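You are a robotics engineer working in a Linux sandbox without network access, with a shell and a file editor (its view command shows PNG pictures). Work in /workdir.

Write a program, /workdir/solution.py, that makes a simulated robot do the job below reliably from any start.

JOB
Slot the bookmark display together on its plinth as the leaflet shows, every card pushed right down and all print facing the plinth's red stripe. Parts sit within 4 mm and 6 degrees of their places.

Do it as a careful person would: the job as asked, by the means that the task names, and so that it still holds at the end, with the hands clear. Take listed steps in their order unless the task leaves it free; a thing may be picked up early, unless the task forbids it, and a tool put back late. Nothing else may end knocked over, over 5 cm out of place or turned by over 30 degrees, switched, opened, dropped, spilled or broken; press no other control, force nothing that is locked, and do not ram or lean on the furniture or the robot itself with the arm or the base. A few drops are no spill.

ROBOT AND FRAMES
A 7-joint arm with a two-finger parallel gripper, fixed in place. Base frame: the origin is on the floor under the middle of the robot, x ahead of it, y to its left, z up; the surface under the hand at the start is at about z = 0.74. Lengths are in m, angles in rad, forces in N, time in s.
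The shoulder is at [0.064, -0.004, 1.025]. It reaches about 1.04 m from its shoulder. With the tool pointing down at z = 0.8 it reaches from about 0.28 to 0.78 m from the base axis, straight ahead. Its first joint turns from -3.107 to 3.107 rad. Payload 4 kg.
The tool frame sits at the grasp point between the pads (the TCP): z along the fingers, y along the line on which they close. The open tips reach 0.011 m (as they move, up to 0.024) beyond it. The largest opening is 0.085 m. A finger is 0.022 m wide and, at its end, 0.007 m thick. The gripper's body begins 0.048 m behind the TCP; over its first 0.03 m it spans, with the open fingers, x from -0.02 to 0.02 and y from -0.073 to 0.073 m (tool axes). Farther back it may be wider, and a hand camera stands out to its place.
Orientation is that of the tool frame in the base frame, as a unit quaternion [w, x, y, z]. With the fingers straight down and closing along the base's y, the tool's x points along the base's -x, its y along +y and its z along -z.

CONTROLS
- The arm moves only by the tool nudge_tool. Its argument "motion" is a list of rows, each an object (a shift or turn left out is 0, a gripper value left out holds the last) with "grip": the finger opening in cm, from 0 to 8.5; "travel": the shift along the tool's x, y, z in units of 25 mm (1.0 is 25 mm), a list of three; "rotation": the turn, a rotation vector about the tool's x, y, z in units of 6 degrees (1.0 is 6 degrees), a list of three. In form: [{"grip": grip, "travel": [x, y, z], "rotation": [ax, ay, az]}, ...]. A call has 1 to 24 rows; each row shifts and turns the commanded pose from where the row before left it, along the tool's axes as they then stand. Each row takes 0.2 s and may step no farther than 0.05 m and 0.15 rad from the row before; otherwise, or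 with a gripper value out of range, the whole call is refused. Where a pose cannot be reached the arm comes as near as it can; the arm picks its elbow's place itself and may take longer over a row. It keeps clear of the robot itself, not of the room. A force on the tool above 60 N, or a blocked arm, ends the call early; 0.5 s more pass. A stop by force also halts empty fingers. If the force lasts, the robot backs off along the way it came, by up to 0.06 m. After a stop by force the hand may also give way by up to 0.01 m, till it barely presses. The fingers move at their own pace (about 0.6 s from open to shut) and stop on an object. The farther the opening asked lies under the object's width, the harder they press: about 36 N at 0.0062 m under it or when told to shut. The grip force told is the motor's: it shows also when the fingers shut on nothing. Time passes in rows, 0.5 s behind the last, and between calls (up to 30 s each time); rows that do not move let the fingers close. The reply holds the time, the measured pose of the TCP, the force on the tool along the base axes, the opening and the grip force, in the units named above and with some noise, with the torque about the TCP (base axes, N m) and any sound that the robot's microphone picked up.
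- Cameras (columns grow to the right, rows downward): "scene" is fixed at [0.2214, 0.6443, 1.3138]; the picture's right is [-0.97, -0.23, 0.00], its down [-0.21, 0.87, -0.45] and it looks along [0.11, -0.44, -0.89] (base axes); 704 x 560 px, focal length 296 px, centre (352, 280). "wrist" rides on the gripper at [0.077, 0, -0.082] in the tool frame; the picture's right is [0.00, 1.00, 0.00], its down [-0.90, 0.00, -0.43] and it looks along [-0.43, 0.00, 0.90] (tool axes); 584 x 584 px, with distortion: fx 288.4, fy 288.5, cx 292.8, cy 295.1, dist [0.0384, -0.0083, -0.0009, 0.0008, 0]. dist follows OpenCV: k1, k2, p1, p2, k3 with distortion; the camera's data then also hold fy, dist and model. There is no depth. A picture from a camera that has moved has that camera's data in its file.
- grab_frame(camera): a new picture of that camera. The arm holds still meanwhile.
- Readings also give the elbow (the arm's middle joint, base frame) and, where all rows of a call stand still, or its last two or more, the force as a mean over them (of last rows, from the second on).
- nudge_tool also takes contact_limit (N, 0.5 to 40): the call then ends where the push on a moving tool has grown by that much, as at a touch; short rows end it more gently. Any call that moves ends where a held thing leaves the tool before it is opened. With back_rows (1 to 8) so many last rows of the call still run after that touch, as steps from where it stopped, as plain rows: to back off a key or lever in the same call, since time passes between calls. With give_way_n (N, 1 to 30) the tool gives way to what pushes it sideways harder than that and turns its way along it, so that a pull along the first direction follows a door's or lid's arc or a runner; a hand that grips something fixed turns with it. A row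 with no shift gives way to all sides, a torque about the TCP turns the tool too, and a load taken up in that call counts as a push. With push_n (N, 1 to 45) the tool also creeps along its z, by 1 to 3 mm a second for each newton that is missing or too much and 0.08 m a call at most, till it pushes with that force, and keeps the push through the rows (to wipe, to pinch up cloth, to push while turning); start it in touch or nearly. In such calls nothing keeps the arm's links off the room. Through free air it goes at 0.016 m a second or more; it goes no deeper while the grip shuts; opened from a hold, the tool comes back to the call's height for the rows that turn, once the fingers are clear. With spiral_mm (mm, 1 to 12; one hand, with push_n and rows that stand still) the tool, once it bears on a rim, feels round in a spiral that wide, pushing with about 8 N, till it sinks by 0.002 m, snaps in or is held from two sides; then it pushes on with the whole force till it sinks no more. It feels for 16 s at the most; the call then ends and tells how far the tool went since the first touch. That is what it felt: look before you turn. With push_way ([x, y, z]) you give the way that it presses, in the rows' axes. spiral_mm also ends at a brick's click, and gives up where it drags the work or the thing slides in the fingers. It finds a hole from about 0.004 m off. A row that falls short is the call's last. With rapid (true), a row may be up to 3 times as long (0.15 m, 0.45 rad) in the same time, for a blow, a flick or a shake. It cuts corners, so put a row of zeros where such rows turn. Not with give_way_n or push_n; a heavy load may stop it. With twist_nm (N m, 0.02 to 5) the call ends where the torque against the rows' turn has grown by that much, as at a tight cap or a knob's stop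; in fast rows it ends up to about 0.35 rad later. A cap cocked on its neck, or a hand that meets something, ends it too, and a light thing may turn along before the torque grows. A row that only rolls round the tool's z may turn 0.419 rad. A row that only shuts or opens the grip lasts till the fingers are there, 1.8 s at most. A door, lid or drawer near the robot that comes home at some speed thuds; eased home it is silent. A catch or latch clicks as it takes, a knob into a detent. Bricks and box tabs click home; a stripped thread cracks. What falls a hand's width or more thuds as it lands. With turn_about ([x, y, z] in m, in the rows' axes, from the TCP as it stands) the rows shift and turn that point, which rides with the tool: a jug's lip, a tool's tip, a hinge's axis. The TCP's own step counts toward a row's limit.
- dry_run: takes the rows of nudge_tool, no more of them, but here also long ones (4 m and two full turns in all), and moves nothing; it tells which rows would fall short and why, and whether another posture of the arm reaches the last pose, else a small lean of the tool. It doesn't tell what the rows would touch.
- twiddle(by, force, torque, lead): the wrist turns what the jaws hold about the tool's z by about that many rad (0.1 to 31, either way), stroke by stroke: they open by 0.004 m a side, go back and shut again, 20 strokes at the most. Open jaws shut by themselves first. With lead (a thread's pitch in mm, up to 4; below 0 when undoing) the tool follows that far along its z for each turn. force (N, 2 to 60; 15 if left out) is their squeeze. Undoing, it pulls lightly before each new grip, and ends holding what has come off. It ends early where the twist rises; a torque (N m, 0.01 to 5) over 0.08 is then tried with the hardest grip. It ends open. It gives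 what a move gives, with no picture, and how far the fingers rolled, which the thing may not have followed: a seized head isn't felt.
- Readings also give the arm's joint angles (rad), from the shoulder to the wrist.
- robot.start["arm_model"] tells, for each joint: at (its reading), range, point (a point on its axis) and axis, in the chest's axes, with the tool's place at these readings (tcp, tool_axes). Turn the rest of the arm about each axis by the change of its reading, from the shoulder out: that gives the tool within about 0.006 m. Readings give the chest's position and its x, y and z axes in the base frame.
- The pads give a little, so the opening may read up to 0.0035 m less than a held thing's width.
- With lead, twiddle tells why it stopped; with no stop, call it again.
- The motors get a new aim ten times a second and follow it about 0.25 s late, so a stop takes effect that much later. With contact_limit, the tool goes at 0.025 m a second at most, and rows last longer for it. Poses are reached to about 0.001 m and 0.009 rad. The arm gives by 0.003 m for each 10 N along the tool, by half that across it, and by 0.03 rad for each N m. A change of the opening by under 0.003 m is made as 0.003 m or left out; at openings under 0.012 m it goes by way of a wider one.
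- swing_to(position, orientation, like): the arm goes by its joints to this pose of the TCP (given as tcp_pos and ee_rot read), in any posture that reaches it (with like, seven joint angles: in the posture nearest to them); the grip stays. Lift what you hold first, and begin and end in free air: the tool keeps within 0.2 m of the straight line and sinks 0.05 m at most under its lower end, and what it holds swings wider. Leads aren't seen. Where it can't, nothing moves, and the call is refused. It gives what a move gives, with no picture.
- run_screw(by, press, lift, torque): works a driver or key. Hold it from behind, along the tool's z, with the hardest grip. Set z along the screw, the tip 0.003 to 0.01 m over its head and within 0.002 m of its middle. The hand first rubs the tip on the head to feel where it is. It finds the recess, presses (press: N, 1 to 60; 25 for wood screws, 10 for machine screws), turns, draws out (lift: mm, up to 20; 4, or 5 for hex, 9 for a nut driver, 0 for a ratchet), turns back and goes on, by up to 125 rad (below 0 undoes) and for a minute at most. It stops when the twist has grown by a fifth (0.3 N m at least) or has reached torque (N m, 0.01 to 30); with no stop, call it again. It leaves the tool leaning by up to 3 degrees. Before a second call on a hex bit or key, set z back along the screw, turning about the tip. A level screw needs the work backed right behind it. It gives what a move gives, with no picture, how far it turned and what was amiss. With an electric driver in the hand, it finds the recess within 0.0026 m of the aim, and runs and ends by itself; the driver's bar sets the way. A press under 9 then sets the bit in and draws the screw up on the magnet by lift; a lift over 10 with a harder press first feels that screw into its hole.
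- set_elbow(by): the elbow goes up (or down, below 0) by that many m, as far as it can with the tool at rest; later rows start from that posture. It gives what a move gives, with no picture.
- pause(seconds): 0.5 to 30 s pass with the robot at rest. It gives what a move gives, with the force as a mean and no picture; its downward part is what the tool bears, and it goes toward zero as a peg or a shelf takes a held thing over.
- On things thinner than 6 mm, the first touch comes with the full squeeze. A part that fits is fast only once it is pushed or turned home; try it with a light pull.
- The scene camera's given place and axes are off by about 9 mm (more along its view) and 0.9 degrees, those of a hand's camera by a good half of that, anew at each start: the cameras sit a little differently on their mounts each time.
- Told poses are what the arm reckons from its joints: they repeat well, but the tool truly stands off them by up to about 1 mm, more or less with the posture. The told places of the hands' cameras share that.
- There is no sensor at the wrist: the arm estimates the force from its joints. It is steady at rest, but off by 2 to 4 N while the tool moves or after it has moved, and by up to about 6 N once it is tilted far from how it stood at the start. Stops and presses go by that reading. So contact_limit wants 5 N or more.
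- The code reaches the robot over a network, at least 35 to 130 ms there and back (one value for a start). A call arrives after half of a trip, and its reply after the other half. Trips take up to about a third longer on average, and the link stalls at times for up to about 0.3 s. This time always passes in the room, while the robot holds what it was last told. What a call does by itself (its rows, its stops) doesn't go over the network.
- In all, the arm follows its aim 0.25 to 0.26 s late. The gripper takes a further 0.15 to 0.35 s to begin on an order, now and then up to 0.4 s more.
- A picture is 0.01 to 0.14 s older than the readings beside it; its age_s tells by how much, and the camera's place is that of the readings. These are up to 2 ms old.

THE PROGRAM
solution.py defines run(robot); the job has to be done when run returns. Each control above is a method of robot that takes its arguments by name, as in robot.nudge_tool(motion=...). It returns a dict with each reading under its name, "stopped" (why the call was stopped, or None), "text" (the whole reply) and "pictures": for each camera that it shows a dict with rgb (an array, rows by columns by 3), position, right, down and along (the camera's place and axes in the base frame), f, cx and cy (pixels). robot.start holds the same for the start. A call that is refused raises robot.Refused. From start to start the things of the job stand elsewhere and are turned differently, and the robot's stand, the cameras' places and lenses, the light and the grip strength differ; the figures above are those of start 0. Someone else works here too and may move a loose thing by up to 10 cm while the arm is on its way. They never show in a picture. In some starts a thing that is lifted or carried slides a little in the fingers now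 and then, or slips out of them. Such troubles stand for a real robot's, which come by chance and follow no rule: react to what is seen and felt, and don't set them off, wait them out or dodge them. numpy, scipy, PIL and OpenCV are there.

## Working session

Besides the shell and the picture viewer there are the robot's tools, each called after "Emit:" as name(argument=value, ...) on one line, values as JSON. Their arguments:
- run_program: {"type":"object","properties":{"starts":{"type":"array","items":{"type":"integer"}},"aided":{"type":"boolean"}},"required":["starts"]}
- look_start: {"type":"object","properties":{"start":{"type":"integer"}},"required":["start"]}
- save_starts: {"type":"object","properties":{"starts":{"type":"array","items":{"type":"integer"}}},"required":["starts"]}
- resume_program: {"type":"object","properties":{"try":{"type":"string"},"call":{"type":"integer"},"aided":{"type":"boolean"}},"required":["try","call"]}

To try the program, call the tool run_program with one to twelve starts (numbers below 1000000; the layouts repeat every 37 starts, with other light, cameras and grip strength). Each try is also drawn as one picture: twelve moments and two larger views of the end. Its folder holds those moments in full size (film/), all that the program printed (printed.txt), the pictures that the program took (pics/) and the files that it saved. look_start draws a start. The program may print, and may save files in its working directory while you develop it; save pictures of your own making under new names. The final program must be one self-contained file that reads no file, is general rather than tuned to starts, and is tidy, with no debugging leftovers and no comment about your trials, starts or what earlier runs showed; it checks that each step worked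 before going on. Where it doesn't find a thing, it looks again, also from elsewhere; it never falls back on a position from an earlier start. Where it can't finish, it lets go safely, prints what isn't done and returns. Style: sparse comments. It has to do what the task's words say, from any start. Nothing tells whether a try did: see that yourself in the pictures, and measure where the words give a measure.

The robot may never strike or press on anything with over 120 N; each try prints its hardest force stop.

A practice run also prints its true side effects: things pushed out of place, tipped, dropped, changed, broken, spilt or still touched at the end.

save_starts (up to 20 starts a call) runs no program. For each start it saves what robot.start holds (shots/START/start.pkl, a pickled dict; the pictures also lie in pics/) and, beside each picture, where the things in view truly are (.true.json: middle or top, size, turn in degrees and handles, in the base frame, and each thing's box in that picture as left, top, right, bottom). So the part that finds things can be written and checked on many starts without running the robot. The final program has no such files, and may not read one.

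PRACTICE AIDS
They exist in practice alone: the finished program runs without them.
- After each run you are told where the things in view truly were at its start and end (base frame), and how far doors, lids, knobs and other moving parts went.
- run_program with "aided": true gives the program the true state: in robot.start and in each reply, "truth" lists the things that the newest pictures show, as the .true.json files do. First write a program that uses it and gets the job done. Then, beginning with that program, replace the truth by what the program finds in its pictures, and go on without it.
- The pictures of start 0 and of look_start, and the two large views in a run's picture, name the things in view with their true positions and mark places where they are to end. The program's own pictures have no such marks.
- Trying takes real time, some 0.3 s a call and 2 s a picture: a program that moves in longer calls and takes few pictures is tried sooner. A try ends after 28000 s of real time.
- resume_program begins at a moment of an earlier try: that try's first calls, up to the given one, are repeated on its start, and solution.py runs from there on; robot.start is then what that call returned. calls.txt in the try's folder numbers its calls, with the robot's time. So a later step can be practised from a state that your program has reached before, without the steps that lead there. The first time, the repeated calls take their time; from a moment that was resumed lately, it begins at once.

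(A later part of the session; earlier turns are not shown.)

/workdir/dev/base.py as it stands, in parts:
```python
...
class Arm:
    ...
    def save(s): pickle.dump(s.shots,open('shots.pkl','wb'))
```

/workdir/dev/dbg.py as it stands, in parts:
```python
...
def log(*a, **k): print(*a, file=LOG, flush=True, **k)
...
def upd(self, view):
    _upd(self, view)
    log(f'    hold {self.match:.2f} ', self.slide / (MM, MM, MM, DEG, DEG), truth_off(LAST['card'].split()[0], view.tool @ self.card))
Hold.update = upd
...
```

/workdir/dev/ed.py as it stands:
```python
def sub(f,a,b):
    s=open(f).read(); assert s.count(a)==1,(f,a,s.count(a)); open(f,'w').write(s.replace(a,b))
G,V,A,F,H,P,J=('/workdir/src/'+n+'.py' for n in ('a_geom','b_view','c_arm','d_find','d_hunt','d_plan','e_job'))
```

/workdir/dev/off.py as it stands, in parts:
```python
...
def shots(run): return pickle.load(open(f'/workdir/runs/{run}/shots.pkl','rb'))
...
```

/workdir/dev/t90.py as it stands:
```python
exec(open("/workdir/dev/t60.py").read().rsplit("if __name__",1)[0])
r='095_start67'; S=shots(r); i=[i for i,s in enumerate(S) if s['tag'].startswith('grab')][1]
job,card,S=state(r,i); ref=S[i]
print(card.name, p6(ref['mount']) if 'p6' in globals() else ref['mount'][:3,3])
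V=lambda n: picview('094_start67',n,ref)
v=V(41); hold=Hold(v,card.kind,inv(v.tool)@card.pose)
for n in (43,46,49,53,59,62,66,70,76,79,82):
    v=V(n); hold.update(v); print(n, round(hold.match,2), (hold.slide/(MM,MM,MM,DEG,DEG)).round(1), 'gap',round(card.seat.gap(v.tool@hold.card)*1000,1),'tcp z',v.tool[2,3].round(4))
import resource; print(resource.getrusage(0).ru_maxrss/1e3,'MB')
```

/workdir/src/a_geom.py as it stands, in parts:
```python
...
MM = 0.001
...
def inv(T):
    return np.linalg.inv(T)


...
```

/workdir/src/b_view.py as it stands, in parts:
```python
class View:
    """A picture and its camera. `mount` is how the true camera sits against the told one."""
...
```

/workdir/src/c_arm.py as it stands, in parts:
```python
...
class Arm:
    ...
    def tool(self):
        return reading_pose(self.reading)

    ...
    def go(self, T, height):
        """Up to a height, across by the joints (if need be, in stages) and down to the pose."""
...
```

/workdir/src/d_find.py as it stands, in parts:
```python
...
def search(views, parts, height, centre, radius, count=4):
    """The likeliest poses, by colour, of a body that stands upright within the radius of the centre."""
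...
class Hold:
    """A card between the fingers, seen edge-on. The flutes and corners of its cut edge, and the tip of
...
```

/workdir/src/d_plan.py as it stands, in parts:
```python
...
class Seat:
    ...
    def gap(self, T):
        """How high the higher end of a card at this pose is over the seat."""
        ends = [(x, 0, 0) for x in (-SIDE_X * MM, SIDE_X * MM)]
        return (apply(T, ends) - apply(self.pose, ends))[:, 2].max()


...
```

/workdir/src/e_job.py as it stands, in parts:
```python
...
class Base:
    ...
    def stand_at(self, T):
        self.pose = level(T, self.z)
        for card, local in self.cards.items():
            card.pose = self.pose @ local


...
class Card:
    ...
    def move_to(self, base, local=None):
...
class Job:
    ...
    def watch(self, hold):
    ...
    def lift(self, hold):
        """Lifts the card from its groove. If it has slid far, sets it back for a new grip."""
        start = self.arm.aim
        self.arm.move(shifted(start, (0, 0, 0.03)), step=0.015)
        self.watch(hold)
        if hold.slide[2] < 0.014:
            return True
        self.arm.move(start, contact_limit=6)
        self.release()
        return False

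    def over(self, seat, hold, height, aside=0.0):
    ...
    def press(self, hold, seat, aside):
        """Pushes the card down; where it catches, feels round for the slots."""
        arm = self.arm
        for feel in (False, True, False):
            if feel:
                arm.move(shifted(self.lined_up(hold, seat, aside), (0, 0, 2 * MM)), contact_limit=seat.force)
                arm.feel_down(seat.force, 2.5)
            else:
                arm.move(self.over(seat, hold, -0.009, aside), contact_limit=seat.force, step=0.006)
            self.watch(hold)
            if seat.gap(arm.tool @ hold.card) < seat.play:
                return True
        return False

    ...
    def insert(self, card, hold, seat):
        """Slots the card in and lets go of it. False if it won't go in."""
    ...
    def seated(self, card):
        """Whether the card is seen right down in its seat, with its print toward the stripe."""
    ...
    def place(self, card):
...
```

```bash
cd /workdir && cp dev/src_v6/*.py src/ && sed -i 's/(MM, MM, MM, DEG, DEG)/(MM, MM, MM, DEG)/' dev/dbg.py && sed -i 's/(MM,MM,MM,DEG,DEG)/(MM,MM,MM,DEG)/' dev/t90.py; python3 - <<'E'
import glob,re,collections
C=collections.Counter()
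for f in sorted(glob.glob('/workdir/runs/0*/log.txt')):
    L=open(f).read().split('\n'); card=''
    for i,l in enumerate(L):
        if l.startswith('====='): card=l[6:]
        if re.search(r'nudge_tool 3 None',l) and 'watch<press' in ' '.join(L[i+1:i+3]):
            g=[x for x in L[i+1:i+5] if 'gap' in x]; h=[x for x in L[i+1:i+5] if 'hold' in x]; g0=[x for x in L[i-3:i] if 'gap' in x]
            print(f.split('/')[-2],card,'|',l.split('STOP')[1][18:70],'|',g0 and g0[-1].split()[1],'->',g and g[0].split()[1],h and h[0].split()[1])
E
grep -h -o "feel.*" runs/0*/printed.txt | sort | uniq -c; grep -h -o "STOP stopped in row [0-9]*: .*" runs/0*/log.txt | sed 's/.*row [0-9]*: //' | cut -c1-60 | sort | uniq -c; cat dev/inject.py | head -50
```

```text
022_start0 side card 2 |  it sank and bears again, or is held from two sides; | 10.6 -> -1.0 0.79
022_start34 side card 1 |  it sank and bears again, or is held from two sides; | 11.5 -> 0.5 0.95
023_start0 side card 2 |  it sank and bears again, or is held from two sides; | 10.6 -> -0.5 0.86
024_start3 side card 1 |  it sank and bears again, or is held from two sides; | 9.6 -> -0.7 0.95
024_start3 orange tier |  it sank and bears again, or is held from two sides; | 48.3 -> 43.4 0.97
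024_start34 divider |  it sank and bears again, or is held from two sides; | 74.7 -> 1.5 0.79
025_start11 side card 1 |  it sank and bears again, or is held from two sides; | 9.8 -> 1.1 0.91
025_start20 divider |  it sank and bears again, or is held from two sides; | 73.6 -> 1.8 0.93
026_start24 side card 2 |  it sank and bears again, or is held from two sides; | 10.7 -> 0.2 0.95
031_start12 side card 2 |  it sank and bears again, or is held from two sides; | 10.0 -> 0.5 0.98
031_start3 side card 1 |  it sank and bears again, or is held from two sides; | 9.1 -> -1.3 0.94
031_start9 side card 2 |  it sank and bears again, or is held from two sides; | 11.4 -> 0.2 0.90
038_start18 side card 2 |  it sank and bears again, or is held from two sides; | 10.0 -> -0.4 0.75
039_start18 side card 2 |  it sank and bears again, or is held from two sides; | 24.3 -> 22.3 []
039_start18 side card 2 |  it sank and bears again, or is held from two sides; | 19.9 -> 2.2 []
039_start18 side card 2 |  it sank and bears again, or is held from two sides; | 11.7 -> 0.6 0.75
042_start12 divider |  it sank and bears again, or is held from two sides; | 20.2 -> 0.6 []
043_start16 header |  it sank and bears again, or is held from two sides; | 18.4 -> -0.8 []
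047_start9 yellow tier |  it sank and bears again, or is held from two sides; | 26.6 -> 5.6 []
049_start19 red tier |  it sank and bears again, or is held from two sides; | 20.0 -> -0.7 []
049_start22 red tier |  it sank and bears again, or is held from two sides; | 20.3 -> 0.5 []
049_start23 side card 2 |  it sank and bears again, or is held from two sides; | 6.5 -> -0.3 0.97
049_start24 header |  it sank and bears again, or is held from two sides; | 24.6 -> 5.5 []
049_start26 yellow tier |  it sank and bears again, or is held from two sides; | 28.1 -> 7.4 []
049_start28 divider |  it sank and bears again, or is held from two sides; | 28.1 -> 22.0 []
049_start28 divider |  it sank and bears again, or is held from two sides; | 23.7 -> 4.2 []
049_start4 side card 1 |  it sank and bears again, or is held from two sides; | 40.3 -> 29.4 []
049_start6 side card 2 |  it sank and bears again, or is held from two sides; | 11.5 -> 0.3 0.97
052_start1 yellow tier |  it sank and bears again, or is held from two sides; | 19.1 -> -1.1 []
052_start10 orange tier |  it sank and bears again, or is held from two sides; | 20.5 -> 2.0 []
052_start11 side card 1 |  it sank and bears again, or is held from two sides; | 24.1 -> 9.5 []
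052_start11 side card 1 |  it sank and bears again, or is held from two sides; | 11.4 -> 1.2 0.94
052_start30 yellow tier |  it sank and bears again, or is held from two sides; | 20.1 -> 0.0 []
052_start30 yellow tier |  it sank and bears again, or is held from two sides; | 21.2 -> 1.6 []
052_start32 side card 2 |  it sank and bears again, or is held from two sides; | 19.8 -> 0.5 []
053_start2 red tier |  it sank and bears again, or is held from two sides; | 21.6 -> 2.1 []
061_start53 side card 1 |  it sank and bears again, or is held from two sides; | 27.2 -> 12.6 []
062_start53 side card 1 |  it sank and bears again, or is held from two sides; | 25.0 -> 17.7 []
062_start53 side card 1 |  it sank and bears again, or is held from two sides; | 21.0 -> -0.4 []
070_start8 yellow tier |  it sank and bears again, or is held from two sides; | 15.5 -> 10.0 []
070_start8 yellow tier |  it sank and bears again, or is held from two sides; | 28.0 -> 22.2 0.33
070_start8 yellow tier |  it sank and bears again, or is held from two sides; | 21.9 -> 3.5 []
076_start3 side card 1 |  it sank and bears again, or is held from two sides; | 10.5 -> -0.3 0.95
090_start11 side card 1 |  it sank and bears again, or is held from two sides; | 11.6 -> 0.8 0.95
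090_start21 side card 2 |  it sank and bears again, or is held from two sides; | 11.0 -> 0.4 0.95
091_start0 side card 1 |  it sank and bears again, or is held from two sides; | 11.1 -> -0.8 0.82
092_start3 side card 1 |  it sank and bears again, or is held from two sides; | 9.7 -> -0.2 0.95
      9 feel divider
     10 feel header
      4 feel orange tier
     10 feel red tier
     21 feel side card 1
     27 feel side card 2
     24 feel yellow tier
     47 it sank and bears again, or is held from two sides; the comm
   1439 the force on the tool changed by as much as was asked; the c
     22 the held thing left the tool; the commanded pose is now the 

# practice only: opens the fingers once, at a random point of one carry
_init0 = Job.__init__
def init_inject(self, robot):
    _init0(self, robot)
    rng = np.random.default_rng(int(np.asarray(robot.start['pictures']['scene']['rgb'], np.int64).sum()) + SALT)
    state = dict(card=self.cards[rng.choice(CHOICE)].name, rows=int(rng.integers(0, 3) if rng.random() < 0.45 else rng.integers(3, 24)))
    nudge = robot.nudge_tool
    def wrapped(**kw):
        names = []
        f = sys._getframe(1)
        while f: names.append(f.f_code.co_name); f = f.f_back
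        if state['card'] == LAST.get('card') and state['rows'] is not None and 'travel' in names and 'carry' in names:
            rows = kw['motion']
            if len(rows) < 24: state['rows'] = min(state['rows'], len(rows) - 1)
            if state['rows'] < len(rows):
                i, state['rows'] = state['rows'], None
                i = min(i, 18)
                nudge(motion=rows[:i] + [dict(rows[i], grip=1.2)] + rows[i + 1:i + 4] + [{}] * 2)
                r = dict(nudge(motion=[{'grip': 0}]))
                r['stopped'] = 'the held thing left the tool'
                return r
            state['rows'] -= len(rows)
        return nudge(**kw)
    robot.nudge_tool = wrapped
Job.__init__ = init_inject
_place = Job.place
def place_once(self, card):
    _place(self, card)
    if 'drop' in LAST: raise Unfinished('(test ends here) recovered')
Job.place = place_once
```

```bash
cd /workdir && python3 - <<'E'
exec(open('dev/ed.py').read())
sub(J,'''        """Pushes the card down; where it catches, feels round for the slots."""
        arm = self.arm
        for feel in (False, True, False):
            if feel:''','''        """Pushes the card down; where it catches, feels round for the slots.

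        If the picture doesn't tell how the card sits in the fingers, its sinking has to tell that it is in."""
        arm = self.arm
        for feel in (False, True, False):
            height = arm.tool[2, 3]
            if feel:''')
sub(J,'''            self.watch(hold)
            if seat.gap(arm.tool @ hold.card) < seat.play:
                return True
        return False

    def wiggle''','''            self.watch(hold)
            sank = feel and height - arm.tool[2, 3] > 8 * MM
            if seat.gap(arm.tool @ hold.card) < seat.play or (sank and hold.match < 0.5):
                return True
        return False

    def wiggle''')
E
cat dev/res.py; cat dev/res2.py | head -30
```

```text
CASES = {
}
def which(robot):
    import glob, json, os
    cases = dict(CASES)
    if os.path.exists('/workdir/dev/cases.json'): cases.update(json.load(open('/workdir/dev/cases.json')))
    def t(r, c): return float(open(f'/workdir/runs/{r}/calls.txt').read().split('\n')[c - 1].split()[1])
    return min(cases, key=lambda r: abs(t(r, cases[r]) - robot.start['time']))
def run(robot):
    r = which(robot)
    job = boot(robot, r, int(r.split('start')[1]))
    card = next(c for c in job.cards if c.name == LAST['card'])
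    print(r, card.name)
    card.move_to(None)
    card.pose = shifted(card.pose, (job.arm.tool[:3, 3] - card.middle) * (1, 1, 0))
    try:
        job.release()
        job.place(card)
    except Unfinished as why:
        print('Not done:', why)
    finally:
        pickle.dump(SHOTS, open('shots.pkl', 'wb'))
        print('t', job.arm.reading['time'], 'calls', LAST['calls'])


def run(robot):
    import json
    r = json.load(open('/workdir/dev/from.json'))
    job = boot(robot, r, int(r.split('start')[1]))
    card = next(c for c in job.cards if c.name == LAST['card'])
    print(r, card.name)
    card.move_to(None)
    try:
        job.place(card)
    except Unfinished as why:
        print('Not done:', why)
    finally:
        pickle.dump(SHOTS, open('shots.pkl', 'wb'))
        print('t', job.arm.reading['time'], 'calls', LAST['calls'])
```

```bash
cd /workdir && f=$(grep -l "^def boot" dev/*.py); echo $f; cat $f | head -30; cat > dev/res3.py <<'E'

# practice only: goes on with the insertion of the first side card from a recorded moment
def run(robot):
    import json
    S = pickle.load(open('/workdir/runs/095_start67/shots.pkl', 'rb'))
    s = [s for s in S if s['tag'].startswith('grab')][1]
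    first = pickle.load(open('/workdir/shots/30/start.pkl', 'rb'))
    for k in ('arm_model', 'chest position'): robot.start.setdefault(k, first[k])
    job = Job(robot); job.arm.mount = s['mount']; job.plinth.stand_at(s['plinth']); job.edge = s['edge']
    for h, T in zip(job.holders, s['holders']): h.stand_at(T)
    if s['leaflet'] is not None: job.leaflet.stand_at(s['leaflet'])
    card = job.cards[0]; card.pose = s['cards'][0][1]; LAST['card'] = card.name
    def V(n):
        d = json.load(open(f'/workdir/runs/094_start67/pics/{n:03d}_wrist.json')); d['rgb'] = cv2.imread(f'/workdir/runs/094_start67/pics/{n:03d}_wrist.png')[:, :, ::-1]
        v = View(d, inv(s['told']) @ s['tool'], 0.004); v.mount = s['mount']; return v
    v = V(41); hold = Hold(v, card.kind, inv(v.tool) @ card.pose)
    card.move_to(None)
    try:
        ok = job.insert(card, hold, card.seat)
        print('insert', ok, 'seated', ok and job.seated(card))
        for card in job.cards[1:]: job.place(card)
    finally:
        pickle.dump(SHOTS, open('shots.pkl', 'wb'))
E
./mk dev/res3.py
```

```text
dev/xlib.py


import pickle
def boot(robot, run, start, call=10 ** 9):
    """A Job in the state of a stored shot."""
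    first = pickle.load(open(f'/workdir/shots/{start % 37}/start.pkl', 'rb'))
    for key in ('arm_model', 'chest position'): robot.start.setdefault(key, first[key])
    if 'tcp_pos' not in robot.start: robot.start.update(robot.pause(seconds=0.5))
    job = Job(robot)
    s = pickle.load(open(f'/workdir/runs/{run}/shots.pkl', 'rb'))
    s = [x for x in s if x['tool'] is not None and x['time'] <= robot.start['time'] + 0.5][-1]
    job.arm.mount = s['mount']
    job.plinth.stand_at(s['plinth'])
    for h, T in zip(job.holders, s['holders']): h.stand_at(T)
    if s.get('leaflet') is not None: job.leaflet.stand_at(s['leaflet'])
    for i, (c, (k, T, placed)) in enumerate(zip(job.cards, s['cards'])):
        if 'bases' in s:
            b, local = s['bases'][i]
            c.move_to(None if b is None else (job.plinth, *job.holders)[b], local)
        elif placed: c.move_to(job.plinth, c.seat.local)
        c.pose = T
    LAST['card'] = s['card']
    def view(x):
        T = x['told']
        v = View(dict(rgb=cv2.imdecode(x['rgb'], 1), f=x['focal'][0], fy=x['focal'][1], cx=x['centre'][0], cy=x['centre'][1], dist=x['dist'], position=T[:3, 3], right=T[:3, 0], down=T[:3, 1], along=T[:3, 2]), inv(T) @ x['tool'], x['opening'])
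        v.mount = s['mount']; return v
    S = pickle.load(open(f'/workdir/runs/{run}/shots.pkl', 'rb'))
    job.edge = table_edge([view(x) for x in S if x['tag'].startswith('crossview')][:2], job.arm.azimuth(job.plinth.pose[:3, 3]))
    return job
def truth(job, kind):
```

Emit:
resume_program(try="094_start67", call=38, aided=true)

```text
start 67: the program crashed; ended at 416 s after 180 calls; force stops 0; side effects: none; picture: runs/096_start67/film.png
truly, at the start (base frame, m): display plinth middle [0.436, 0.486, 0.746], turned -160.0 degrees; yellow tier card middle [0.504, 0.2, 0.781], turned -49.0 degrees; orange tier card middle [0.54, 0.231, 0.793], turned -49.0 degrees; red tier card middle [0.577, 0.263, 0.804], turned -49.0 degrees; header card middle [0.613, 0.294, 0.818], turned -49.0 degrees; side card middle [0.256, 0.528, 0.809], turned -58.0 degrees; side card middle [0.199, 0.622, 0.809], turned -58.0 degrees; divider card middle [0.219, 0.57, 0.813], turned -58.0 degrees; grooved card holder middle [0.227, 0.575, 0.753], turned 32.0 degrees
truly, at the end (base frame, m): display plinth middle [0.428, 0.469, 0.746], turned -155.0 degrees; yellow tier card middle [0.504, 0.2, 0.781], turned -49.0 degrees; orange tier card middle [0.54, 0.231, 0.793], turned -49.0 degrees; red tier card middle [0.577, 0.263, 0.804], turned -49.0 degrees; header card middle [0.613, 0.294, 0.818], turned -49.0 degrees; side card middle [0.248, 0.507, 0.786], turned -58.0 degrees; side card middle [0.199, 0.622, 0.809], turned -58.0 degrees; divider card middle [0.219, 0.57, 0.813], turned -58.0 degrees; grooved card holder middle [0.227, 0.575, 0.753], turned 32.0 degrees
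  feel side card 1
  no press side card 1 call 14
  feel side card 1
  no press side card 1 call 28
  feel side card 1
  no press side card 1 call 42
  feel side card 1
  no press side card 1 call 56
  feel side card 1
  no press side card 1 call 70
  feel side card 1
  no press side card 1 call 84
  no insert side card 1 call 84
insert False seated False
  no grab side card 2 call 92
  no grab side card 2 call 100
  no grab side card 2 call 108
  no grab side card 2 call 116
  no grab side card 2 call 124
  no grab side card 2 call 132
  no grab side card 2 call 140
  no grab side card 2 call 148
  no grab side card 2 call 156
  no grab side card 2 call 164
  no grab side card 2 call 172
  no grab side card 2 call 180
Traceback (most recent call last):
  File "solution.py", line 1887, in run
    for card in job.cards[1:]: job.place(card)
                               ~~~~~~~~~^^^^^^
  File "solution.py", line 1808, in g
    try: r = f(self, *a, **k)
             ~^^^^^^^^^^^^^^^
  File "solution.py", line 1728, in place
    raise Unfinished(f"the {card.name} could not be slotted in")
<run_path>.Unfinished: the side card 2 could not be slotted in
```

```bash
cd /workdir && sed -n 1,75p runs/096_start67/log.txt | cut -c1-170
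```

```text
    nudge_tool 1 12 tcp [0.3834, 0.4575, 0.8752] F [0.9, -0.3, -0.3] o 0.0041 STOP stopped in row 1: the force on the tool changed by as much as was asked; the commanded 
[0] watch<sight<insert t=112.2 call=2
    hold 0.44  [0.  0.2 9.  4.5] true[ -2.8  -0.5 -31.4] yaw -0.6 tilt 5/1
    fit plinth 2 0.92 316 [ 0.2 -0.8 -0.9 -0.  -0.   0.6] true[-1.1  0.3  0.9] yaw -0.6 tilt 0/0
  sight -> True
    nudge_tool 1 12 tcp [0.3824, 0.4571, 0.8646] F [1.2, 1.0, -0.7] o 0.0041 STOP stopped in row 1: the force on the tool changed by as much as was asked; the commanded p
    nudge_tool 7 15 tcp [0.3819, 0.4569, 0.8645] F [0.2, 0.9, -0.3] o 0.0041 STOP stopped in row 3: the force on the tool changed by as much as was asked; the commanded p
[1] watch<press<insert t=117.6 call=6
    hold 0.42  [ 0.1  0.4 10.5  5.2] true[ -1.4  -0.1 -30.6] yaw -0.7 tilt 3/1
    gap 32.9 F [ 0.3  0.9 -0.6]
[2] watch<press<insert t=137.8 call=10
    hold 0.43  [-0.1  0.   5.2  2.3] true[  3.2  -0.8 -36.9] yaw -0.3 tilt 3/2
    gap 40.2 F [ 1.6 -2.5  7.2]
    nudge_tool 8 15 tcp [0.3799, 0.4585, 0.8646] F [-0.1, 0.6, -0.5] o 0.0041 STOP stopped in row 3: the force on the tool changed by as much as was asked; the commanded 
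[3] watch<press<insert t=141.6 call=13
    hold 0.42  [  0.1   0.  -10.8  -3.7] true[  9.8  -1.2 -52.9] yaw -0.6 tilt 9/3
    gap 63.5 F [ 0.1  0.9 -0.9]
  press -> False
    nudge_tool 2 12 tcp [0.3807, 0.4597, 0.8644] F [0.6, 0.0, 0.3] o 0.0041 STOP stopped in row 1: the force on the tool changed by as much as was asked; the commanded po
[4] watch<sight<insert t=145.1 call=16
    hold 0.44  [ -0.    0.  -12.6  -4.5] true[ 10.2  -1.3 -54.3] yaw -0.6 tilt 9/3
    fit plinth 2 0.90 326 [ 2.7 -1.9 -1.2 -0.  -0.  -0.3] true[-1.   1.2  1.2] yaw -0.3 tilt 0/0
  sight -> True
    nudge_tool 2 12 tcp [0.3809, 0.46, 0.8643] F [1.0, 0.5, 0.8] o 0.0041 STOP stopped in row 1: the force on the tool changed by as much as was asked; the commanded pos 
    nudge_tool 11 15 tcp [0.3805, 0.4589, 0.8643] F [0.4, 0.9, 0.3] o 0.0041 STOP stopped in row 3: the force on the tool changed by as much as was asked; the commanded p
[5] watch<press<insert t=149.8 call=20
    hold 0.42  [ -0.1   0.  -12.9  -4.6] true[ 10.3  -1.5 -54.5] yaw -0.5 tilt 8/3
    gap 64.3 F [0.3 0.9 0. ]
[6] watch<press<insert t=170.1 call=24
    hold 0.41  [ 1.   0.  -6.1 -0.8] true[ -1.8  -0.1 -44.4] yaw 1.6 tilt 5/0
    gap 49.6 F [0.4 1.5 8.2]
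    nudge_tool 9 15 tcp [0.3787, 0.4547, 0.862] F [-0.9, 0.6, 0.8] o 0.0041 STOP stopped in row 3: the force on the tool changed by as much as was asked; the commanded po
[7] watch<press<insert t=173.5 call=27
    hold 0.47  [-0.1 -0.4  2.4  0.9] true[ -1.8  -2.1 -36. ] yaw 0.9 tilt 7/2
    gap 42.9 F [-0.7  0.4 -0.1]
  press -> False
    nudge_tool 1 12 tcp [0.3801, 0.4547, 0.8627] F [-0.8, 1.1, -0.4] o 0.0041 STOP stopped in row 1: the force on the tool changed by as much as was asked; the commanded 
[8] watch<sight<insert t=176.9 call=30
    hold 0.50  [-0.7  0.   5.6  2.2] true[ -1.1  -2.1 -31.9] yaw 0.5 tilt 6/2
    fit plinth 2 0.91 312 [ 2.3  6.1 -1.4 -0.  -0.   1.2] true[-1.2  0.7  1.4] yaw -0.5 tilt 0/0
  sight -> True
    nudge_tool 1 12 tcp [0.3807, 0.4541, 0.8628] F [-0.3, 1.1, -0.4] o 0.0041 STOP stopped in row 1: the force on the tool changed by as much as was asked; the commanded 
    nudge_tool 8 15 tcp [0.3812, 0.4544, 0.863] F [-0.2, 0.2, 0.1] o 0.0041 STOP stopped in row 3: the force on the tool changed by as much as was asked; the commanded po
[9] watch<press<insert t=181.6 call=34
    hold 0.47  [-1.7  0.   3.7  0.4] true[  3.4  -2.4 -36.2] yaw 0.1 tilt 1/3
    gap 35.8 F [ 0.5  1.5 -0.8]
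[10] watch<press<insert t=201.8 call=38
    hold 0.44  [ 0.1 -0.1 -9.3 -3.1] true[ 10.2  -1.8 -50.1] yaw -1.2 tilt 8/3
    gap 59.5 F [-2.3  0.6  7.9]
    nudge_tool 10 15 tcp [0.38, 0.4525, 0.8634] F [-1.1, -0.2, 1.7] o 0.0041 STOP stopped in row 3: the force on the tool changed by as much as was asked; the commanded p
[11] watch<press<insert t=205.3 call=41
    hold 0.46  [-2.1  0.1  6.1  1.4] true[  5.6  -2.  -34.6] yaw -0.5 tilt 2/3
    gap 36.4 F [-0.6  2.3  0.3]
  press -> False
    nudge_tool 1 12 tcp [0.3812, 0.452, 0.8633] F [-0.1, 1.2, 0.7] o 0.0041 STOP stopped in row 1: the force on the tool changed by as much as was asked; the commanded po
[12] watch<sight<insert t=208.9 call=44
    hold 0.49  [-0.1  0.4 11.   5.4] true[ -0.3  -2.3 -28. ] yaw 1.0 tilt 3/3
    fit plinth 2 0.93 324 [ 0.8  0.9 -1.2 -0.  -0.   0.6] true[-0.7  0.4  1.2] yaw -0.2 tilt 0/0
  sight -> True
    nudge_tool 1 12 tcp [0.3805, 0.4518, 0.8633] F [-0.8, 1.3, -0.1] o 0.0041 STOP stopped in row 1: the force on the tool changed by as much as was asked; the commanded 
    nudge_tool 7 15 tcp [0.3809, 0.4522, 0.8632] F [-0.5, 1.4, 0.4] o 0.0041 STOP stopped in row 3: the force on the tool changed by as much as was asked; the commanded p
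[13] watch<press<insert t=213.8 call=48
    hold 0.48  [-0.3  0.3  9.4  4.5] true[  2.1  -2.  -30.9] yaw 0.6 tilt 1/3
    gap 31.3 F [-0.4  1.4  0. ]
[14] watch<press<insert t=234.1 call=52
    hold 0.49  [0.  0.3 8.9 4.3] true[  3.4  -0.9 -31.5] yaw 1.9 tilt 1/1
    gap 32.2 F [ 1.9 -4.   8.7]
    nudge_tool 7 15 tcp [0.3787, 0.4495, 0.8632] F [-0.2, -0.3, 0.1] o 0.0041 STOP stopped in row 3: the force on the tool changed by as much as was asked; the commanded 
[15] watch<press<insert t=237.7 call=55
    hold 0.48  [-0.1  0.4 11.   5.5] true[  2.4  -1.4 -29.4] yaw 0.6 tilt 0/3
    gap 29.0 F [ 0.1  0.  -0.8]
  press -> False
    nudge_tool 1 12 tcp [0.3787, 0.4495, 0.8633] F [0.1, -0.1, -0.6] o 0.0041 STOP stopped in row 1: the force on the tool changed by as much as was asked; the commanded 
[16] watch<sight<insert t=241.3 call=58
    hold 0.46  [ 1.8  0.  -4.8  0.3] true[  4.8  -1.5 -45.4] yaw 0.4 tilt 5/3
```

```bash
cd /workdir && cp dev/src_v6/*.py src/ && python3 - <<'E'
exec(open('dev/ed.py').read())
sub(J,'''        """Pushes the card down; where it catches, feels round for the slots."""
''','''        """Pushes the card down; where it catches, feels round for the slots. False if it is seen to stay out.

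        A card that can't be made out in the fingers has to be judged from the side, once it is let go."""
''')
sub(J,'''                return True
        return False

    def wiggle''','''                return True
        return hold.match < 0.52

    def wiggle''')
sub('dev/res3.py',"        for card in job.cards[1:]: job.place(card)","        for card in job.cards[1:] if ok else (): job.place(card)")
E
./mk dev/res3.py
```

```text
(no output)
```

Emit:
resume_program(try="094_start67", call=38, aided=true)

```text
start 67: the program ran to its end; ended at 453 s after 183 calls; force stops 0; side effects: none; picture: runs/097_start67/film.png
truly, at the start (base frame, m): display plinth middle [0.436, 0.486, 0.746], turned -160.0 degrees; yellow tier card middle [0.504, 0.2, 0.781], turned -49.0 degrees; orange tier card middle [0.54, 0.231, 0.793], turned -49.0 degrees; red tier card middle [0.577, 0.263, 0.804], turned -49.0 degrees; header card middle [0.613, 0.294, 0.818], turned -49.0 degrees; side card middle [0.256, 0.528, 0.809], turned -58.0 degrees; side card middle [0.199, 0.622, 0.809], turned -58.0 degrees; divider card middle [0.219, 0.57, 0.813], turned -58.0 degrees; grooved card holder middle [0.227, 0.575, 0.753], turned 32.0 degrees
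truly, at the end (base frame, m): display plinth middle [0.434, 0.484, 0.746], turned -161.0 degrees; yellow tier card middle [0.418, 0.528, 0.787], turned -161.0 degrees; orange tier card middle [0.431, 0.491, 0.799], turned -161.0 degrees; red tier card middle [0.444, 0.456, 0.81], turned -161.0 degrees; header card middle [0.451, 0.437, 0.88], turned -160.0 degrees; side card middle [0.376, 0.463, 0.804], turned -161.0 degrees; side card middle [0.493, 0.504, 0.804], turned -161.0 degrees; divider card middle [0.431, 0.492, 0.819], turned -160.0 degrees; grooved card holder middle [0.227, 0.575, 0.753], turned 32.0 degrees; bookmark display leaflet middle [0.682, 0.637, 0.873], turned -51.0 degrees; grooved card holder middle [0.56, 0.248, 0.753], turned -49.0 degrees
  feel side card 1
insert True seated True
  no lift side card 2 call 35
```

```bash
cd /workdir && cat src/*.py > solution.py && cp solution.py dev/final_098.py && diff dev/final_094.py solution.py; cat dev/meas.py
```

```text
1516c1516,1518
<         """Pushes the card down; where it catches, feels round for the slots."""
---
>         """Pushes the card down; where it catches, feels round for the slots. False if it is seen to stay out.
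> 
>         A card that can't be made out in the fingers has to be judged from the side, once it is let go."""
1527c1529
<         return False
---
>         return hold.match < 0.52
import numpy as np,sys
for l in sys.stdin:
    n,*v=l.split(); v=np.array(v,float); p=v[:2]; a=np.radians(v[2]); R=np.array([[np.cos(a),np.sin(a)],[-np.sin(a),np.cos(a)]])
    q=(v[3:].reshape(-1,2)-p)@R.T
    want=np.array([(0,-48),(0,-9),(0,29),(0,49),(62,0),(-62,0),(0,-10)])
    print(n,np.linalg.norm(q-want,axis=1).round(1))
```

Emit:
run_program(starts=[78,79,80,81,82,83,84,85,86,87,88,89])

```text
start 78: the program ran to its end; ended at 726 s after 329 calls; force stops 0; side effects: none; picture: runs/098_start78/film.png
truly, at the start (base frame, m): display plinth middle [0.406, 0.48, 0.746], turned -149.0 degrees; yellow tier card middle [0.524, 0.257, 0.781], turned -20.0 degrees; orange tier card middle [0.54, 0.302, 0.793], turned -20.0 degrees; red tier card middle [0.557, 0.347, 0.804], turned -20.0 degrees; header card middle [0.574, 0.392, 0.818], turned -20.0 degrees; side card middle [0.231, 0.559, 0.809], turned -57.0 degrees; side card middle [0.171, 0.651, 0.809], turned -57.0 degrees; divider card middle [0.193, 0.6, 0.813], turned -57.0 degrees; grooved card holder middle [0.201, 0.605, 0.753], turned 33.0 degrees
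truly, at the end (base frame, m): display plinth middle [0.405, 0.479, 0.746], turned -148.0 degrees; yellow tier card middle [0.38, 0.519, 0.787], turned -147.0 degrees; orange tier card middle [0.401, 0.486, 0.799], turned -147.0 degrees; red tier card middle [0.421, 0.454, 0.81], turned -147.0 degrees; header card middle [0.432, 0.438, 0.88], turned -147.0 degrees; side card middle [0.353, 0.446, 0.804], turned -148.0 degrees; side card middle [0.458, 0.512, 0.804], turned -148.0 degrees; divider card middle [0.4, 0.488, 0.819], turned -147.0 degrees; grooved card holder middle [0.207, 0.601, 0.753], turned 36.0 degrees; bookmark display leaflet middle [0.634, 0.659, 0.873], turned -58.0 degrees; grooved card holder middle [0.549, 0.325, 0.753], turned -20.0 degrees

start 79: the program ran to its end; ended at 397 s after 196 calls; force stops 0; side effects: none; picture: runs/098_start79/film.png
truly, at the start (base frame, m): display plinth middle [0.461, 0.4, 0.746], turned -154.0 degrees; yellow tier card middle [0.613, 0.186, 0.781], turned -15.0 degrees; orange tier card middle [0.625, 0.233, 0.793], turned -15.0 degrees; red tier card middle [0.637, 0.279, 0.804], turned -15.0 degrees; header card middle [0.65, 0.325, 0.818], turned -15.0 degrees; side card middle [0.319, 0.482, 0.809], turned -68.0 degrees; side card middle [0.278, 0.584, 0.809], turned -68.0 degrees; divider card middle [0.289, 0.529, 0.813], turned -68.0 degrees; grooved card holder middle [0.298, 0.533, 0.753], turned 22.0 degrees; grooved card holder middle [0.631, 0.256, 0.753], turned -15.0 degrees; bookmark display leaflet middle [0.678, 0.592, 0.873], turned -55.0 degrees
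truly, at the end (base frame, m): display plinth middle [0.461, 0.4, 0.746], turned -154.0 degrees; yellow tier card middle [0.44, 0.444, 0.787], turned -154.0 degrees; orange tier card middle [0.457, 0.409, 0.799], turned -154.0 degrees; red tier card middle [0.473, 0.375, 0.81], turned -154.0 degrees; header card middle [0.482, 0.357, 0.88], turned -154.0 degrees; side card middle [0.405, 0.374, 0.804], turned -154.0 degrees; side card middle [0.516, 0.428, 0.804], turned -154.0 degrees; divider card middle [0.456, 0.41, 0.819], turned -154.0 degrees; grooved card holder middle [0.298, 0.533, 0.753], turned 22.0 degrees; bookmark display leaflet middle [0.678, 0.592, 0.873], turned -55.0 degrees; grooved card holder middle [0.631, 0.256, 0.753], turned -15.0 degrees

start 80: the program ran to its end; ended at 434 s after 201 calls; force stops 0; side effects: none; picture: runs/098_start80/film.png
truly, at the start (base frame, m): display plinth middle [0.386, 0.363, 0.746], turned -178.0 degrees; yellow tier card middle [0.492, 0.091, 0.781], turned -38.0 degrees; orange tier card middle [0.522, 0.129, 0.793], turned -38.0 degrees; red tier card middle [0.551, 0.166, 0.804], turned -38.0 degrees; header card middle [0.581, 0.204, 0.818], turned -38.0 degrees; side card middle [0.256, 0.489, 0.809], turned -23.0 degrees; side card middle [0.155, 0.533, 0.809], turned -23.0 degrees; divider card middle [0.202, 0.502, 0.813], turned -23.0 degrees; grooved card holder middle [0.206, 0.511, 0.753], turned 67.0 degrees
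truly, at the end (base frame, m): display plinth middle [0.384, 0.363, 0.746], turned -177.0 degrees; yellow tier card middle [0.382, 0.411, 0.787], turned -177.0 degrees; orange tier card middle [0.384, 0.372, 0.799], turned -177.0 degrees; red tier card middle [0.386, 0.334, 0.81], turned -177.0 degrees; header card middle [0.387, 0.314, 0.88], turned -177.0 degrees; side card middle [0.322, 0.359, 0.804], turned -177.0 degrees; side card middle [0.446, 0.367, 0.804], turned -177.0 degrees; divider card middle [0.384, 0.372, 0.819], turned -177.0 degrees; grooved card holder middle [0.207, 0.51, 0.753], turned 67.0 degrees; bookmark display leaflet middle [0.62, 0.544, 0.873], turned -66.0 degrees; grooved card holder middle [0.538, 0.148, 0.753], turned -37.0 degrees

start 81: the program ran to its end; ended at 367 s after 195 calls; force stops 0; side effects: none; picture: runs/098_start81/film.png
truly, at the start (base frame, m): display plinth middle [0.373, 0.488, 0.746], turned -13.0 degrees; yellow tier card middle [0.475, 0.285, 0.781], turned -70.0 degrees; orange tier card middle [0.52, 0.301, 0.793], turned -70.0 degrees; red tier card middle [0.566, 0.318, 0.804], turned -70.0 degrees; header card middle [0.611, 0.334, 0.818], turned -70.0 degrees; side card middle [0.222, 0.596, 0.809], turned -77.0 degrees; side card middle [0.198, 0.704, 0.809], turned -77.0 degrees; divider card middle [0.2, 0.648, 0.813], turned -77.0 degrees; grooved card holder middle [0.543, 0.309, 0.753], turned -70.0 degrees
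truly, at the end (base frame, m): display plinth middle [0.374, 0.488, 0.746], turned -12.0 degrees; yellow tier card middle [0.363, 0.441, 0.787], turned -12.0 degrees; orange tier card middle [0.371, 0.479, 0.799], turned -12.0 degrees; red tier card middle [0.379, 0.516, 0.81], turned -12.0 degrees; header card middle [0.384, 0.537, 0.88], turned -12.0 degrees; side card middle [0.434, 0.476, 0.804], turned -12.0 degrees; side card middle [0.313, 0.501, 0.804], turned -12.0 degrees; divider card middle [0.372, 0.478, 0.819], turned -12.0 degrees; grooved card holder middle [0.21, 0.65, 0.753], turned 13.0 degrees; bookmark display leaflet middle [0.632, 0.57, 0.873], turned -43.0 degrees; grooved card holder middle [0.543, 0.31, 0.753], turned -70.0 degrees

start 82: the program ran to its end; ended at 600 s after 288 calls; force stops 0; side effects: none; picture: runs/098_start82/film.png
truly, at the start (base frame, m): display plinth middle [0.372, 0.45, 0.746], turned -134.0 degrees; yellow tier card middle [0.532, 0.213, 0.781], turned -29.0 degrees; orange tier card middle [0.555, 0.255, 0.793], turned -29.0 degrees; red tier card middle [0.578, 0.297, 0.804], turned -29.0 degrees; header card middle [0.601, 0.339, 0.818], turned -29.0 degrees; side card middle [0.265, 0.567, 0.809], turned -51.0 degrees; side card middle [0.195, 0.652, 0.809], turned -51.0 degrees; divider card middle [0.222, 0.603, 0.813], turned -51.0 degrees; grooved card holder middle [0.23, 0.609, 0.753], turned 39.0 degrees
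truly, at the end (base frame, m): display plinth middle [0.371, 0.45, 0.746], turned -135.0 degrees; yellow tier card middle [0.337, 0.484, 0.787], turned -135.0 degrees; orange tier card middle [0.364, 0.456, 0.799], turned -135.0 degrees; red tier card middle [0.391, 0.43, 0.81], turned -135.0 degrees; header card middle [0.406, 0.416, 0.88], turned -135.0 degrees; side card middle [0.327, 0.407, 0.804], turned -135.0 degrees; side card middle [0.415, 0.494, 0.804], turned -135.0 degrees; divider card middle [0.364, 0.457, 0.819], turned -135.0 degrees; grooved card holder middle [0.22, 0.602, 0.753], turned 37.0 degrees; bookmark display leaflet middle [0.559, 0.684, 0.873], turned -35.0 degrees; grooved card holder middle [0.566, 0.275, 0.753], turned -30.0 degrees

start 83: the program ran to its end; ended at 381 s after 193 calls; force stops 0; side effects: none; picture: runs/098_start83/film.png
truly, at the start (base frame, m): display plinth middle [0.312, 0.345, 0.746], turned 61.0 degrees; yellow tier card middle [0.475, 0.216, 0.781], turned -42.0 degrees; orange tier card middle [0.507, 0.252, 0.793], turned -42.0 degrees; red tier card middle [0.538, 0.287, 0.804], turned -42.0 degrees; header card middle [0.57, 0.323, 0.818], turned -42.0 degrees; side card middle [0.25, 0.563, 0.809], turned -18.0 degrees; side card middle [0.146, 0.598, 0.809], turned -18.0 degrees; divider card middle [0.195, 0.571, 0.813], turned -18.0 degrees; grooved card holder middle [0.523, 0.269, 0.753], turned -42.0 degrees; bookmark display leaflet middle [0.562, 0.561, 0.873], turned -49.0 degrees
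truly, at the end (base frame, m): display plinth middle [0.313, 0.346, 0.746], turned 61.0 degrees; yellow tier card middle [0.356, 0.323, 0.787], turned 62.0 degrees; orange tier card middle [0.321, 0.341, 0.799], turned 62.0 degrees; red tier card middle [0.288, 0.36, 0.81], turned 61.0 degrees; header card middle [0.27, 0.37, 0.88], turned 62.0 degrees; side card middle [0.343, 0.401, 0.804], turned 61.0 degrees; side card middle [0.284, 0.292, 0.804], turned 61.0 degrees; divider card middle [0.322, 0.341, 0.819], turned 61.0 degrees; grooved card holder middle [0.523, 0.27, 0.753], turned -42.0 degrees; bookmark display leaflet middle [0.562, 0.561, 0.873], turned -49.0 degrees; grooved card holder middle [0.198, 0.581, 0.753], turned 72.0 degrees

start 84: the program ran to its end; ended at 528 s after 247 calls; force stops 0; side effects: none; picture: runs/098_start84/film.png
truly, at the start (base frame, m): display plinth middle [0.441, 0.5, 0.746], turned 16.0 degrees; yellow tier card middle [0.486, 0.252, 0.781], turned -47.0 degrees; orange tier card middle [0.521, 0.285, 0.793], turned -47.0 degrees; red tier card middle [0.557, 0.317, 0.804], turned -47.0 degrees; header card middle [0.592, 0.349, 0.818], turned -47.0 degrees; side card middle [0.264, 0.562, 0.809], turned -59.0 degrees; side card middle [0.207, 0.656, 0.809], turned -59.0 degrees; divider card middle [0.227, 0.604, 0.813], turned -59.0 degrees; grooved card holder middle [0.236, 0.609, 0.753], turned 31.0 degrees
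truly, at the end (base frame, m): display plinth middle [0.441, 0.5, 0.746], turned 16.0 degrees; yellow tier card middle [0.455, 0.455, 0.787], turned 16.0 degrees; orange tier card middle [0.443, 0.492, 0.799], turned 16.0 degrees; red tier card middle [0.433, 0.529, 0.81], turned 16.0 degrees; header card middle [0.428, 0.548, 0.88], turned 16.0 degrees; side card middle [0.501, 0.518, 0.804], turned 16.0 degrees; side card middle [0.382, 0.483, 0.804], turned 16.0 degrees; divider card middle [0.444, 0.491, 0.819], turned 17.0 degrees; grooved card holder middle [0.539, 0.301, 0.753], turned -47.0 degrees; grooved card holder middle [0.235, 0.61, 0.753], turned 32.0 degrees; bookmark display leaflet middle [0.562, 0.751, 0.873], turned -53.0 degrees

start 85: the program ran to its end; ended at 690 s after 300 calls; force stops 0; side effects: none; picture: runs/098_start85/film.png
truly, at the start (base frame, m): display plinth middle [0.44, 0.423, 0.746], turned 63.0 degrees; yellow tier card middle [0.501, 0.203, 0.781], turned -53.0 degrees; orange tier card middle [0.539, 0.231, 0.793], turned -53.0 degrees; red tier card middle [0.578, 0.26, 0.804], turned -53.0 degrees; header card middle [0.616, 0.289, 0.818], turned -53.0 degrees; side card middle [0.29, 0.565, 0.809], turned -77.0 degrees; side card middle [0.265, 0.672, 0.809], turned -77.0 degrees; divider card middle [0.268, 0.616, 0.813], turned -77.0 degrees; grooved card holder middle [0.277, 0.618, 0.753], turned 13.0 degrees; grooved card holder middle [0.559, 0.246, 0.753], turned -53.0 degrees
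truly, at the end (base frame, m): display plinth middle [0.365, 0.351, 0.746], turned 67.0 degrees; yellow tier card middle [0.409, 0.333, 0.787], turned 68.0 degrees; orange tier card middle [0.373, 0.348, 0.799], turned 68.0 degrees; red tier card middle [0.338, 0.362, 0.81], turned 68.0 degrees; header card middle [0.32, 0.37, 0.88], turned 68.0 degrees; side card middle [0.389, 0.408, 0.804], turned 68.0 degrees; side card middle [0.342, 0.294, 0.804], turned 68.0 degrees; divider card middle [0.374, 0.348, 0.819], turned 68.0 degrees; grooved card holder middle [0.56, 0.247, 0.753], turned -52.0 degrees; grooved card holder middle [0.278, 0.617, 0.753], turned 15.0 degrees; bookmark display leaflet middle [0.615, 0.651, 0.873], turned -46.0 degrees

start 86: the program ran to its end; ended at 412 s after 199 calls; force stops 0; side effects: none; picture: runs/098_start86/film.png
truly, at the start (base frame, m): display plinth middle [0.411, 0.418, 0.746], turned -148.0 degrees; yellow tier card middle [0.576, 0.221, 0.781], turned -24.0 degrees; orange tier card middle [0.596, 0.265, 0.793], turned -24.0 degrees; red tier card middle [0.616, 0.309, 0.804], turned -24.0 degrees; header card middle [0.636, 0.352, 0.818], turned -24.0 degrees; side card middle [0.279, 0.501, 0.809], turned -57.0 degrees; side card middle [0.219, 0.593, 0.809], turned -57.0 degrees; divider card middle [0.241, 0.542, 0.813], turned -57.0 degrees; grooved card holder middle [0.249, 0.547, 0.753], turned 33.0 degrees; grooved card holder middle [0.606, 0.287, 0.753], turned -24.0 degrees
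truly, at the end (base frame, m): display plinth middle [0.412, 0.417, 0.746], turned -147.0 degrees; yellow tier card middle [0.386, 0.457, 0.787], turned -147.0 degrees; orange tier card middle [0.407, 0.425, 0.799], turned -147.0 degrees; red tier card middle [0.428, 0.393, 0.81], turned -147.0 degrees; header card middle [0.439, 0.376, 0.88], turned -147.0 degrees; side card middle [0.36, 0.383, 0.804], turned -147.0 degrees; side card middle [0.464, 0.451, 0.804], turned -147.0 degrees; divider card middle [0.407, 0.425, 0.819], turned -147.0 degrees; grooved card holder middle [0.249, 0.547, 0.753], turned 34.0 degrees; grooved card holder middle [0.606, 0.287, 0.753], turned -24.0 degrees; bookmark display leaflet middle [0.637, 0.662, 0.873], turned -53.0 degrees

start 87: the program ran to its end; ended at 383 s after 192 calls; force stops 0; side effects: none; picture: runs/098_start87/film.png
truly, at the start (base frame, m): display plinth middle [0.373, 0.494, 0.746], turned -47.0 degrees; yellow tier card middle [0.548, 0.326, 0.781], turned -24.0 degrees; orange tier card middle [0.568, 0.37, 0.793], turned -24.0 degrees; red tier card middle [0.587, 0.414, 0.804], turned -24.0 degrees; header card middle [0.607, 0.458, 0.818], turned -24.0 degrees; side card middle [0.225, 0.564, 0.809], turned -69.0 degrees; side card middle [0.185, 0.667, 0.809], turned -69.0 degrees; divider card middle [0.196, 0.612, 0.813], turned -69.0 degrees; grooved card holder middle [0.578, 0.392, 0.753], turned -24.0 degrees; grooved card holder middle [0.205, 0.616, 0.753], turned 21.0 degrees; bookmark display leaflet middle [0.663, 0.644, 0.873], turned -48.0 degrees
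truly, at the end (base frame, m): display plinth middle [0.373, 0.494, 0.746], turned -47.0 degrees; yellow tier card middle [0.337, 0.462, 0.787], turned -47.0 degrees; orange tier card middle [0.366, 0.489, 0.799], turned -47.0 degrees; red tier card middle [0.394, 0.514, 0.81], turned -47.0 degrees; header card middle [0.409, 0.528, 0.88], turned -47.0 degrees; side card middle [0.415, 0.449, 0.804], turned -47.0 degrees; side card middle [0.331, 0.54, 0.804], turned -47.0 degrees; divider card middle [0.365, 0.488, 0.819], turned -48.0 degrees; grooved card holder middle [0.578, 0.392, 0.753], turned -25.0 degrees; grooved card holder middle [0.205, 0.615, 0.753], turned 21.0 degrees; bookmark display leaflet middle [0.663, 0.644, 0.873], turned -48.0 degrees

start 88: the program ran to its end; ended at 485 s after 149 calls; force stops 0; side effects: none; picture: runs/098_start88/film.png
truly, at the start (base frame, m): display plinth middle [0.42, 0.407, 0.746], turned -123.0 degrees; yellow tier card middle [0.647, 0.118, 0.781], turned -16.0 degrees; orange tier card middle [0.66, 0.164, 0.793], turned -16.0 degrees; red tier card middle [0.673, 0.21, 0.804], turned -16.0 degrees; header card middle [0.686, 0.257, 0.818], turned -16.0 degrees; side card middle [0.329, 0.499, 0.809], turned -43.0 degrees; side card middle [0.248, 0.574, 0.809], turned -43.0 degrees; divider card middle [0.282, 0.529, 0.813], turned -43.0 degrees; grooved card holder middle [0.289, 0.537, 0.753], turned 47.0 degrees
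truly, at the end (base frame, m): display plinth middle [0.42, 0.407, 0.746], turned -123.0 degrees; yellow tier card middle [0.647, 0.118, 0.781], turned -16.0 degrees; orange tier card middle [0.66, 0.164, 0.793], turned -16.0 degrees; red tier card middle [0.673, 0.21, 0.804], turned -16.0 degrees; header card middle [0.686, 0.257, 0.818], turned -16.0 degrees; side card middle [0.322, 0.5, 0.78], turned 136.0 degrees; side card middle [0.246, 0.577, 0.809], turned -45.0 degrees; divider card middle [0.278, 0.533, 0.813], turned -45.0 degrees; grooved card holder middle [0.286, 0.539, 0.753], turned 45.0 degrees; bookmark display leaflet middle [0.638, 0.637, 0.873], turned -49.0 degrees
Not done: the side card 1 lies where the fingers can't get round it. Still to slot in: side card 1, side card 2, yellow tier, orange tier, red tier, divider, header.

start 89: the program ran to its end; ended at 376 s after 196 calls; force stops 0; side effects: none; picture: runs/098_start89/film.png
truly, at the start (base frame, m): display plinth middle [0.459, 0.368, 0.746], turned -122.0 degrees; yellow tier card middle [0.515, 0.101, 0.781], turned -27.0 degrees; orange tier card middle [0.537, 0.144, 0.793], turned -27.0 degrees; red tier card middle [0.559, 0.186, 0.804], turned -27.0 degrees; header card middle [0.58, 0.229, 0.818], turned -27.0 degrees; side card middle [0.357, 0.537, 0.809], turned -36.0 degrees; side card middle [0.268, 0.601, 0.809], turned -36.0 degrees; divider card middle [0.307, 0.561, 0.813], turned -36.0 degrees; grooved card holder middle [0.548, 0.165, 0.753], turned -27.0 degrees
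truly, at the end (base frame, m): display plinth middle [0.459, 0.368, 0.746], turned -122.0 degrees; yellow tier card middle [0.418, 0.393, 0.787], turned -121.0 degrees; orange tier card middle [0.452, 0.373, 0.799], turned -121.0 degrees; red tier card middle [0.484, 0.352, 0.81], turned -121.0 degrees; header card middle [0.501, 0.342, 0.88], turned -121.0 degrees; side card middle [0.427, 0.315, 0.804], turned -122.0 degrees; side card middle [0.492, 0.421, 0.804], turned -122.0 degrees; divider card middle [0.451, 0.373, 0.819], turned -122.0 degrees; grooved card holder middle [0.313, 0.569, 0.753], turned 54.0 degrees; bookmark display leaflet middle [0.65, 0.551, 0.873], turned -52.0 degrees; grooved card holder middle [0.548, 0.165, 0.753], turned -27.0 degrees
```

```bash
cd /workdir && cat > dev/film.py <<'E'
import sys,glob,json
from PIL import Image, ImageDraw
r=sys.argv[1]; fs=sorted(glob.glob(f'runs/{r}/pics/*_wrist.png')); idx=eval(sys.argv[2]); cols=int(sys.argv[3]); s=int(sys.argv[4])
idx=[i for i in idx if i<len(fs)]
W=Image.new('RGB',(s*cols,s*-(-len(idx)//cols)))
for k,i in enumerate(idx):
    im=Image.open(fs[i]).convert('RGB').resize((s,s),Image.LANCZOS); ImageDraw.Draw(im).text((3,3),f"{i}:{fs[i].split('/')[-1][:3]}",fill=(255,0,255))
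    W.paste(im,(k%cols*s,k//cols*s))
W.save('v/m.png'); print(len(fs))
E
python3 dev/film.py 098_start88 "range(9,51)" 7 280; awk '{printf "%s:%s%s ", $1,$2,substr($4,1,1)}' runs/098_start88/calls.txt | cut -c180-
```

```text
48
48.1g 23:54.4s 24:54.4g 25:77.8s 26:78.8n 27:78.9g 28:81.1n 29:81.1g 30:84.4n 31:85.6n 32:85.7g 33:87.0n 34:87.0g 35:90.0n 36:91.2n 37:92.2n 38:97.8s 39:97.8g 40:102.7s 41:102.8g 42:107.7s 43:107.8g 44:111.1s 45:111.2g 46:117.4s 47:117.5g 48:120.6s 49:120.7g 50:127.0s 51:127.1g 52:160.6s 53:160.7g 54:165.4s 55:165.5g 56:170.4s 57:170.5g 58:201.3n 59:213.6s 60:214.9n 61:215.0g 62:216.8n 63:219.6n 64:221.0n 65:221.8n 66:222.6n 67:227.2n 68:228.5n 69:230.5s 70:232.1n 71:233.6n 72:233.7g 73:234.5n 74:235.7n 75:237.3n 76:242.8n 77:244.0n 78:245.1n 79:246.1n 80:247.1n 81:255.6s 82:256.6n 83:256.6g 84:259.0n 85:259.0g 86:262.3n 87:263.5n 88:263.6g 89:264.8n 90:264.9g 91:269.5n 92:270.7n 93:271.8n 94:279.5s 95:279.6g 96:284.3s 97:284.4g 98:289.1s 99:289.2g 100:292.4s 101:292.5g 102:298.8s 103:298.9g 104:301.9s 105:302.0g 106:308.3s 107:308.4g 108:339.7n 109:344.6s 110:346.7n 111:346.8g 112:348.6n 113:351.4n 114:352.6n 115:356.8n 116:357.6n 117:362.1n 118:363.7n 119:366.4s 120:367.8n 121:369.3n 122:369.4g 123:370.2n 124:371.5n 125:373.8n 126:375.0n 127:376.0n 128:377.2n 129:381.4s 130:381.4g 131:386.3s 132:386.4g 133:391.3s 134:391.4g 135:394.6s 136:394.7g 137:401.0s 138:401.1g 139:404.1s 140:404.2g 141:410.5s 142:410.6g 143:444.1s 144:444.2g 145:448.8s 146:448.9g 147:453.7s 148:453.8g 149:484.6n 
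```

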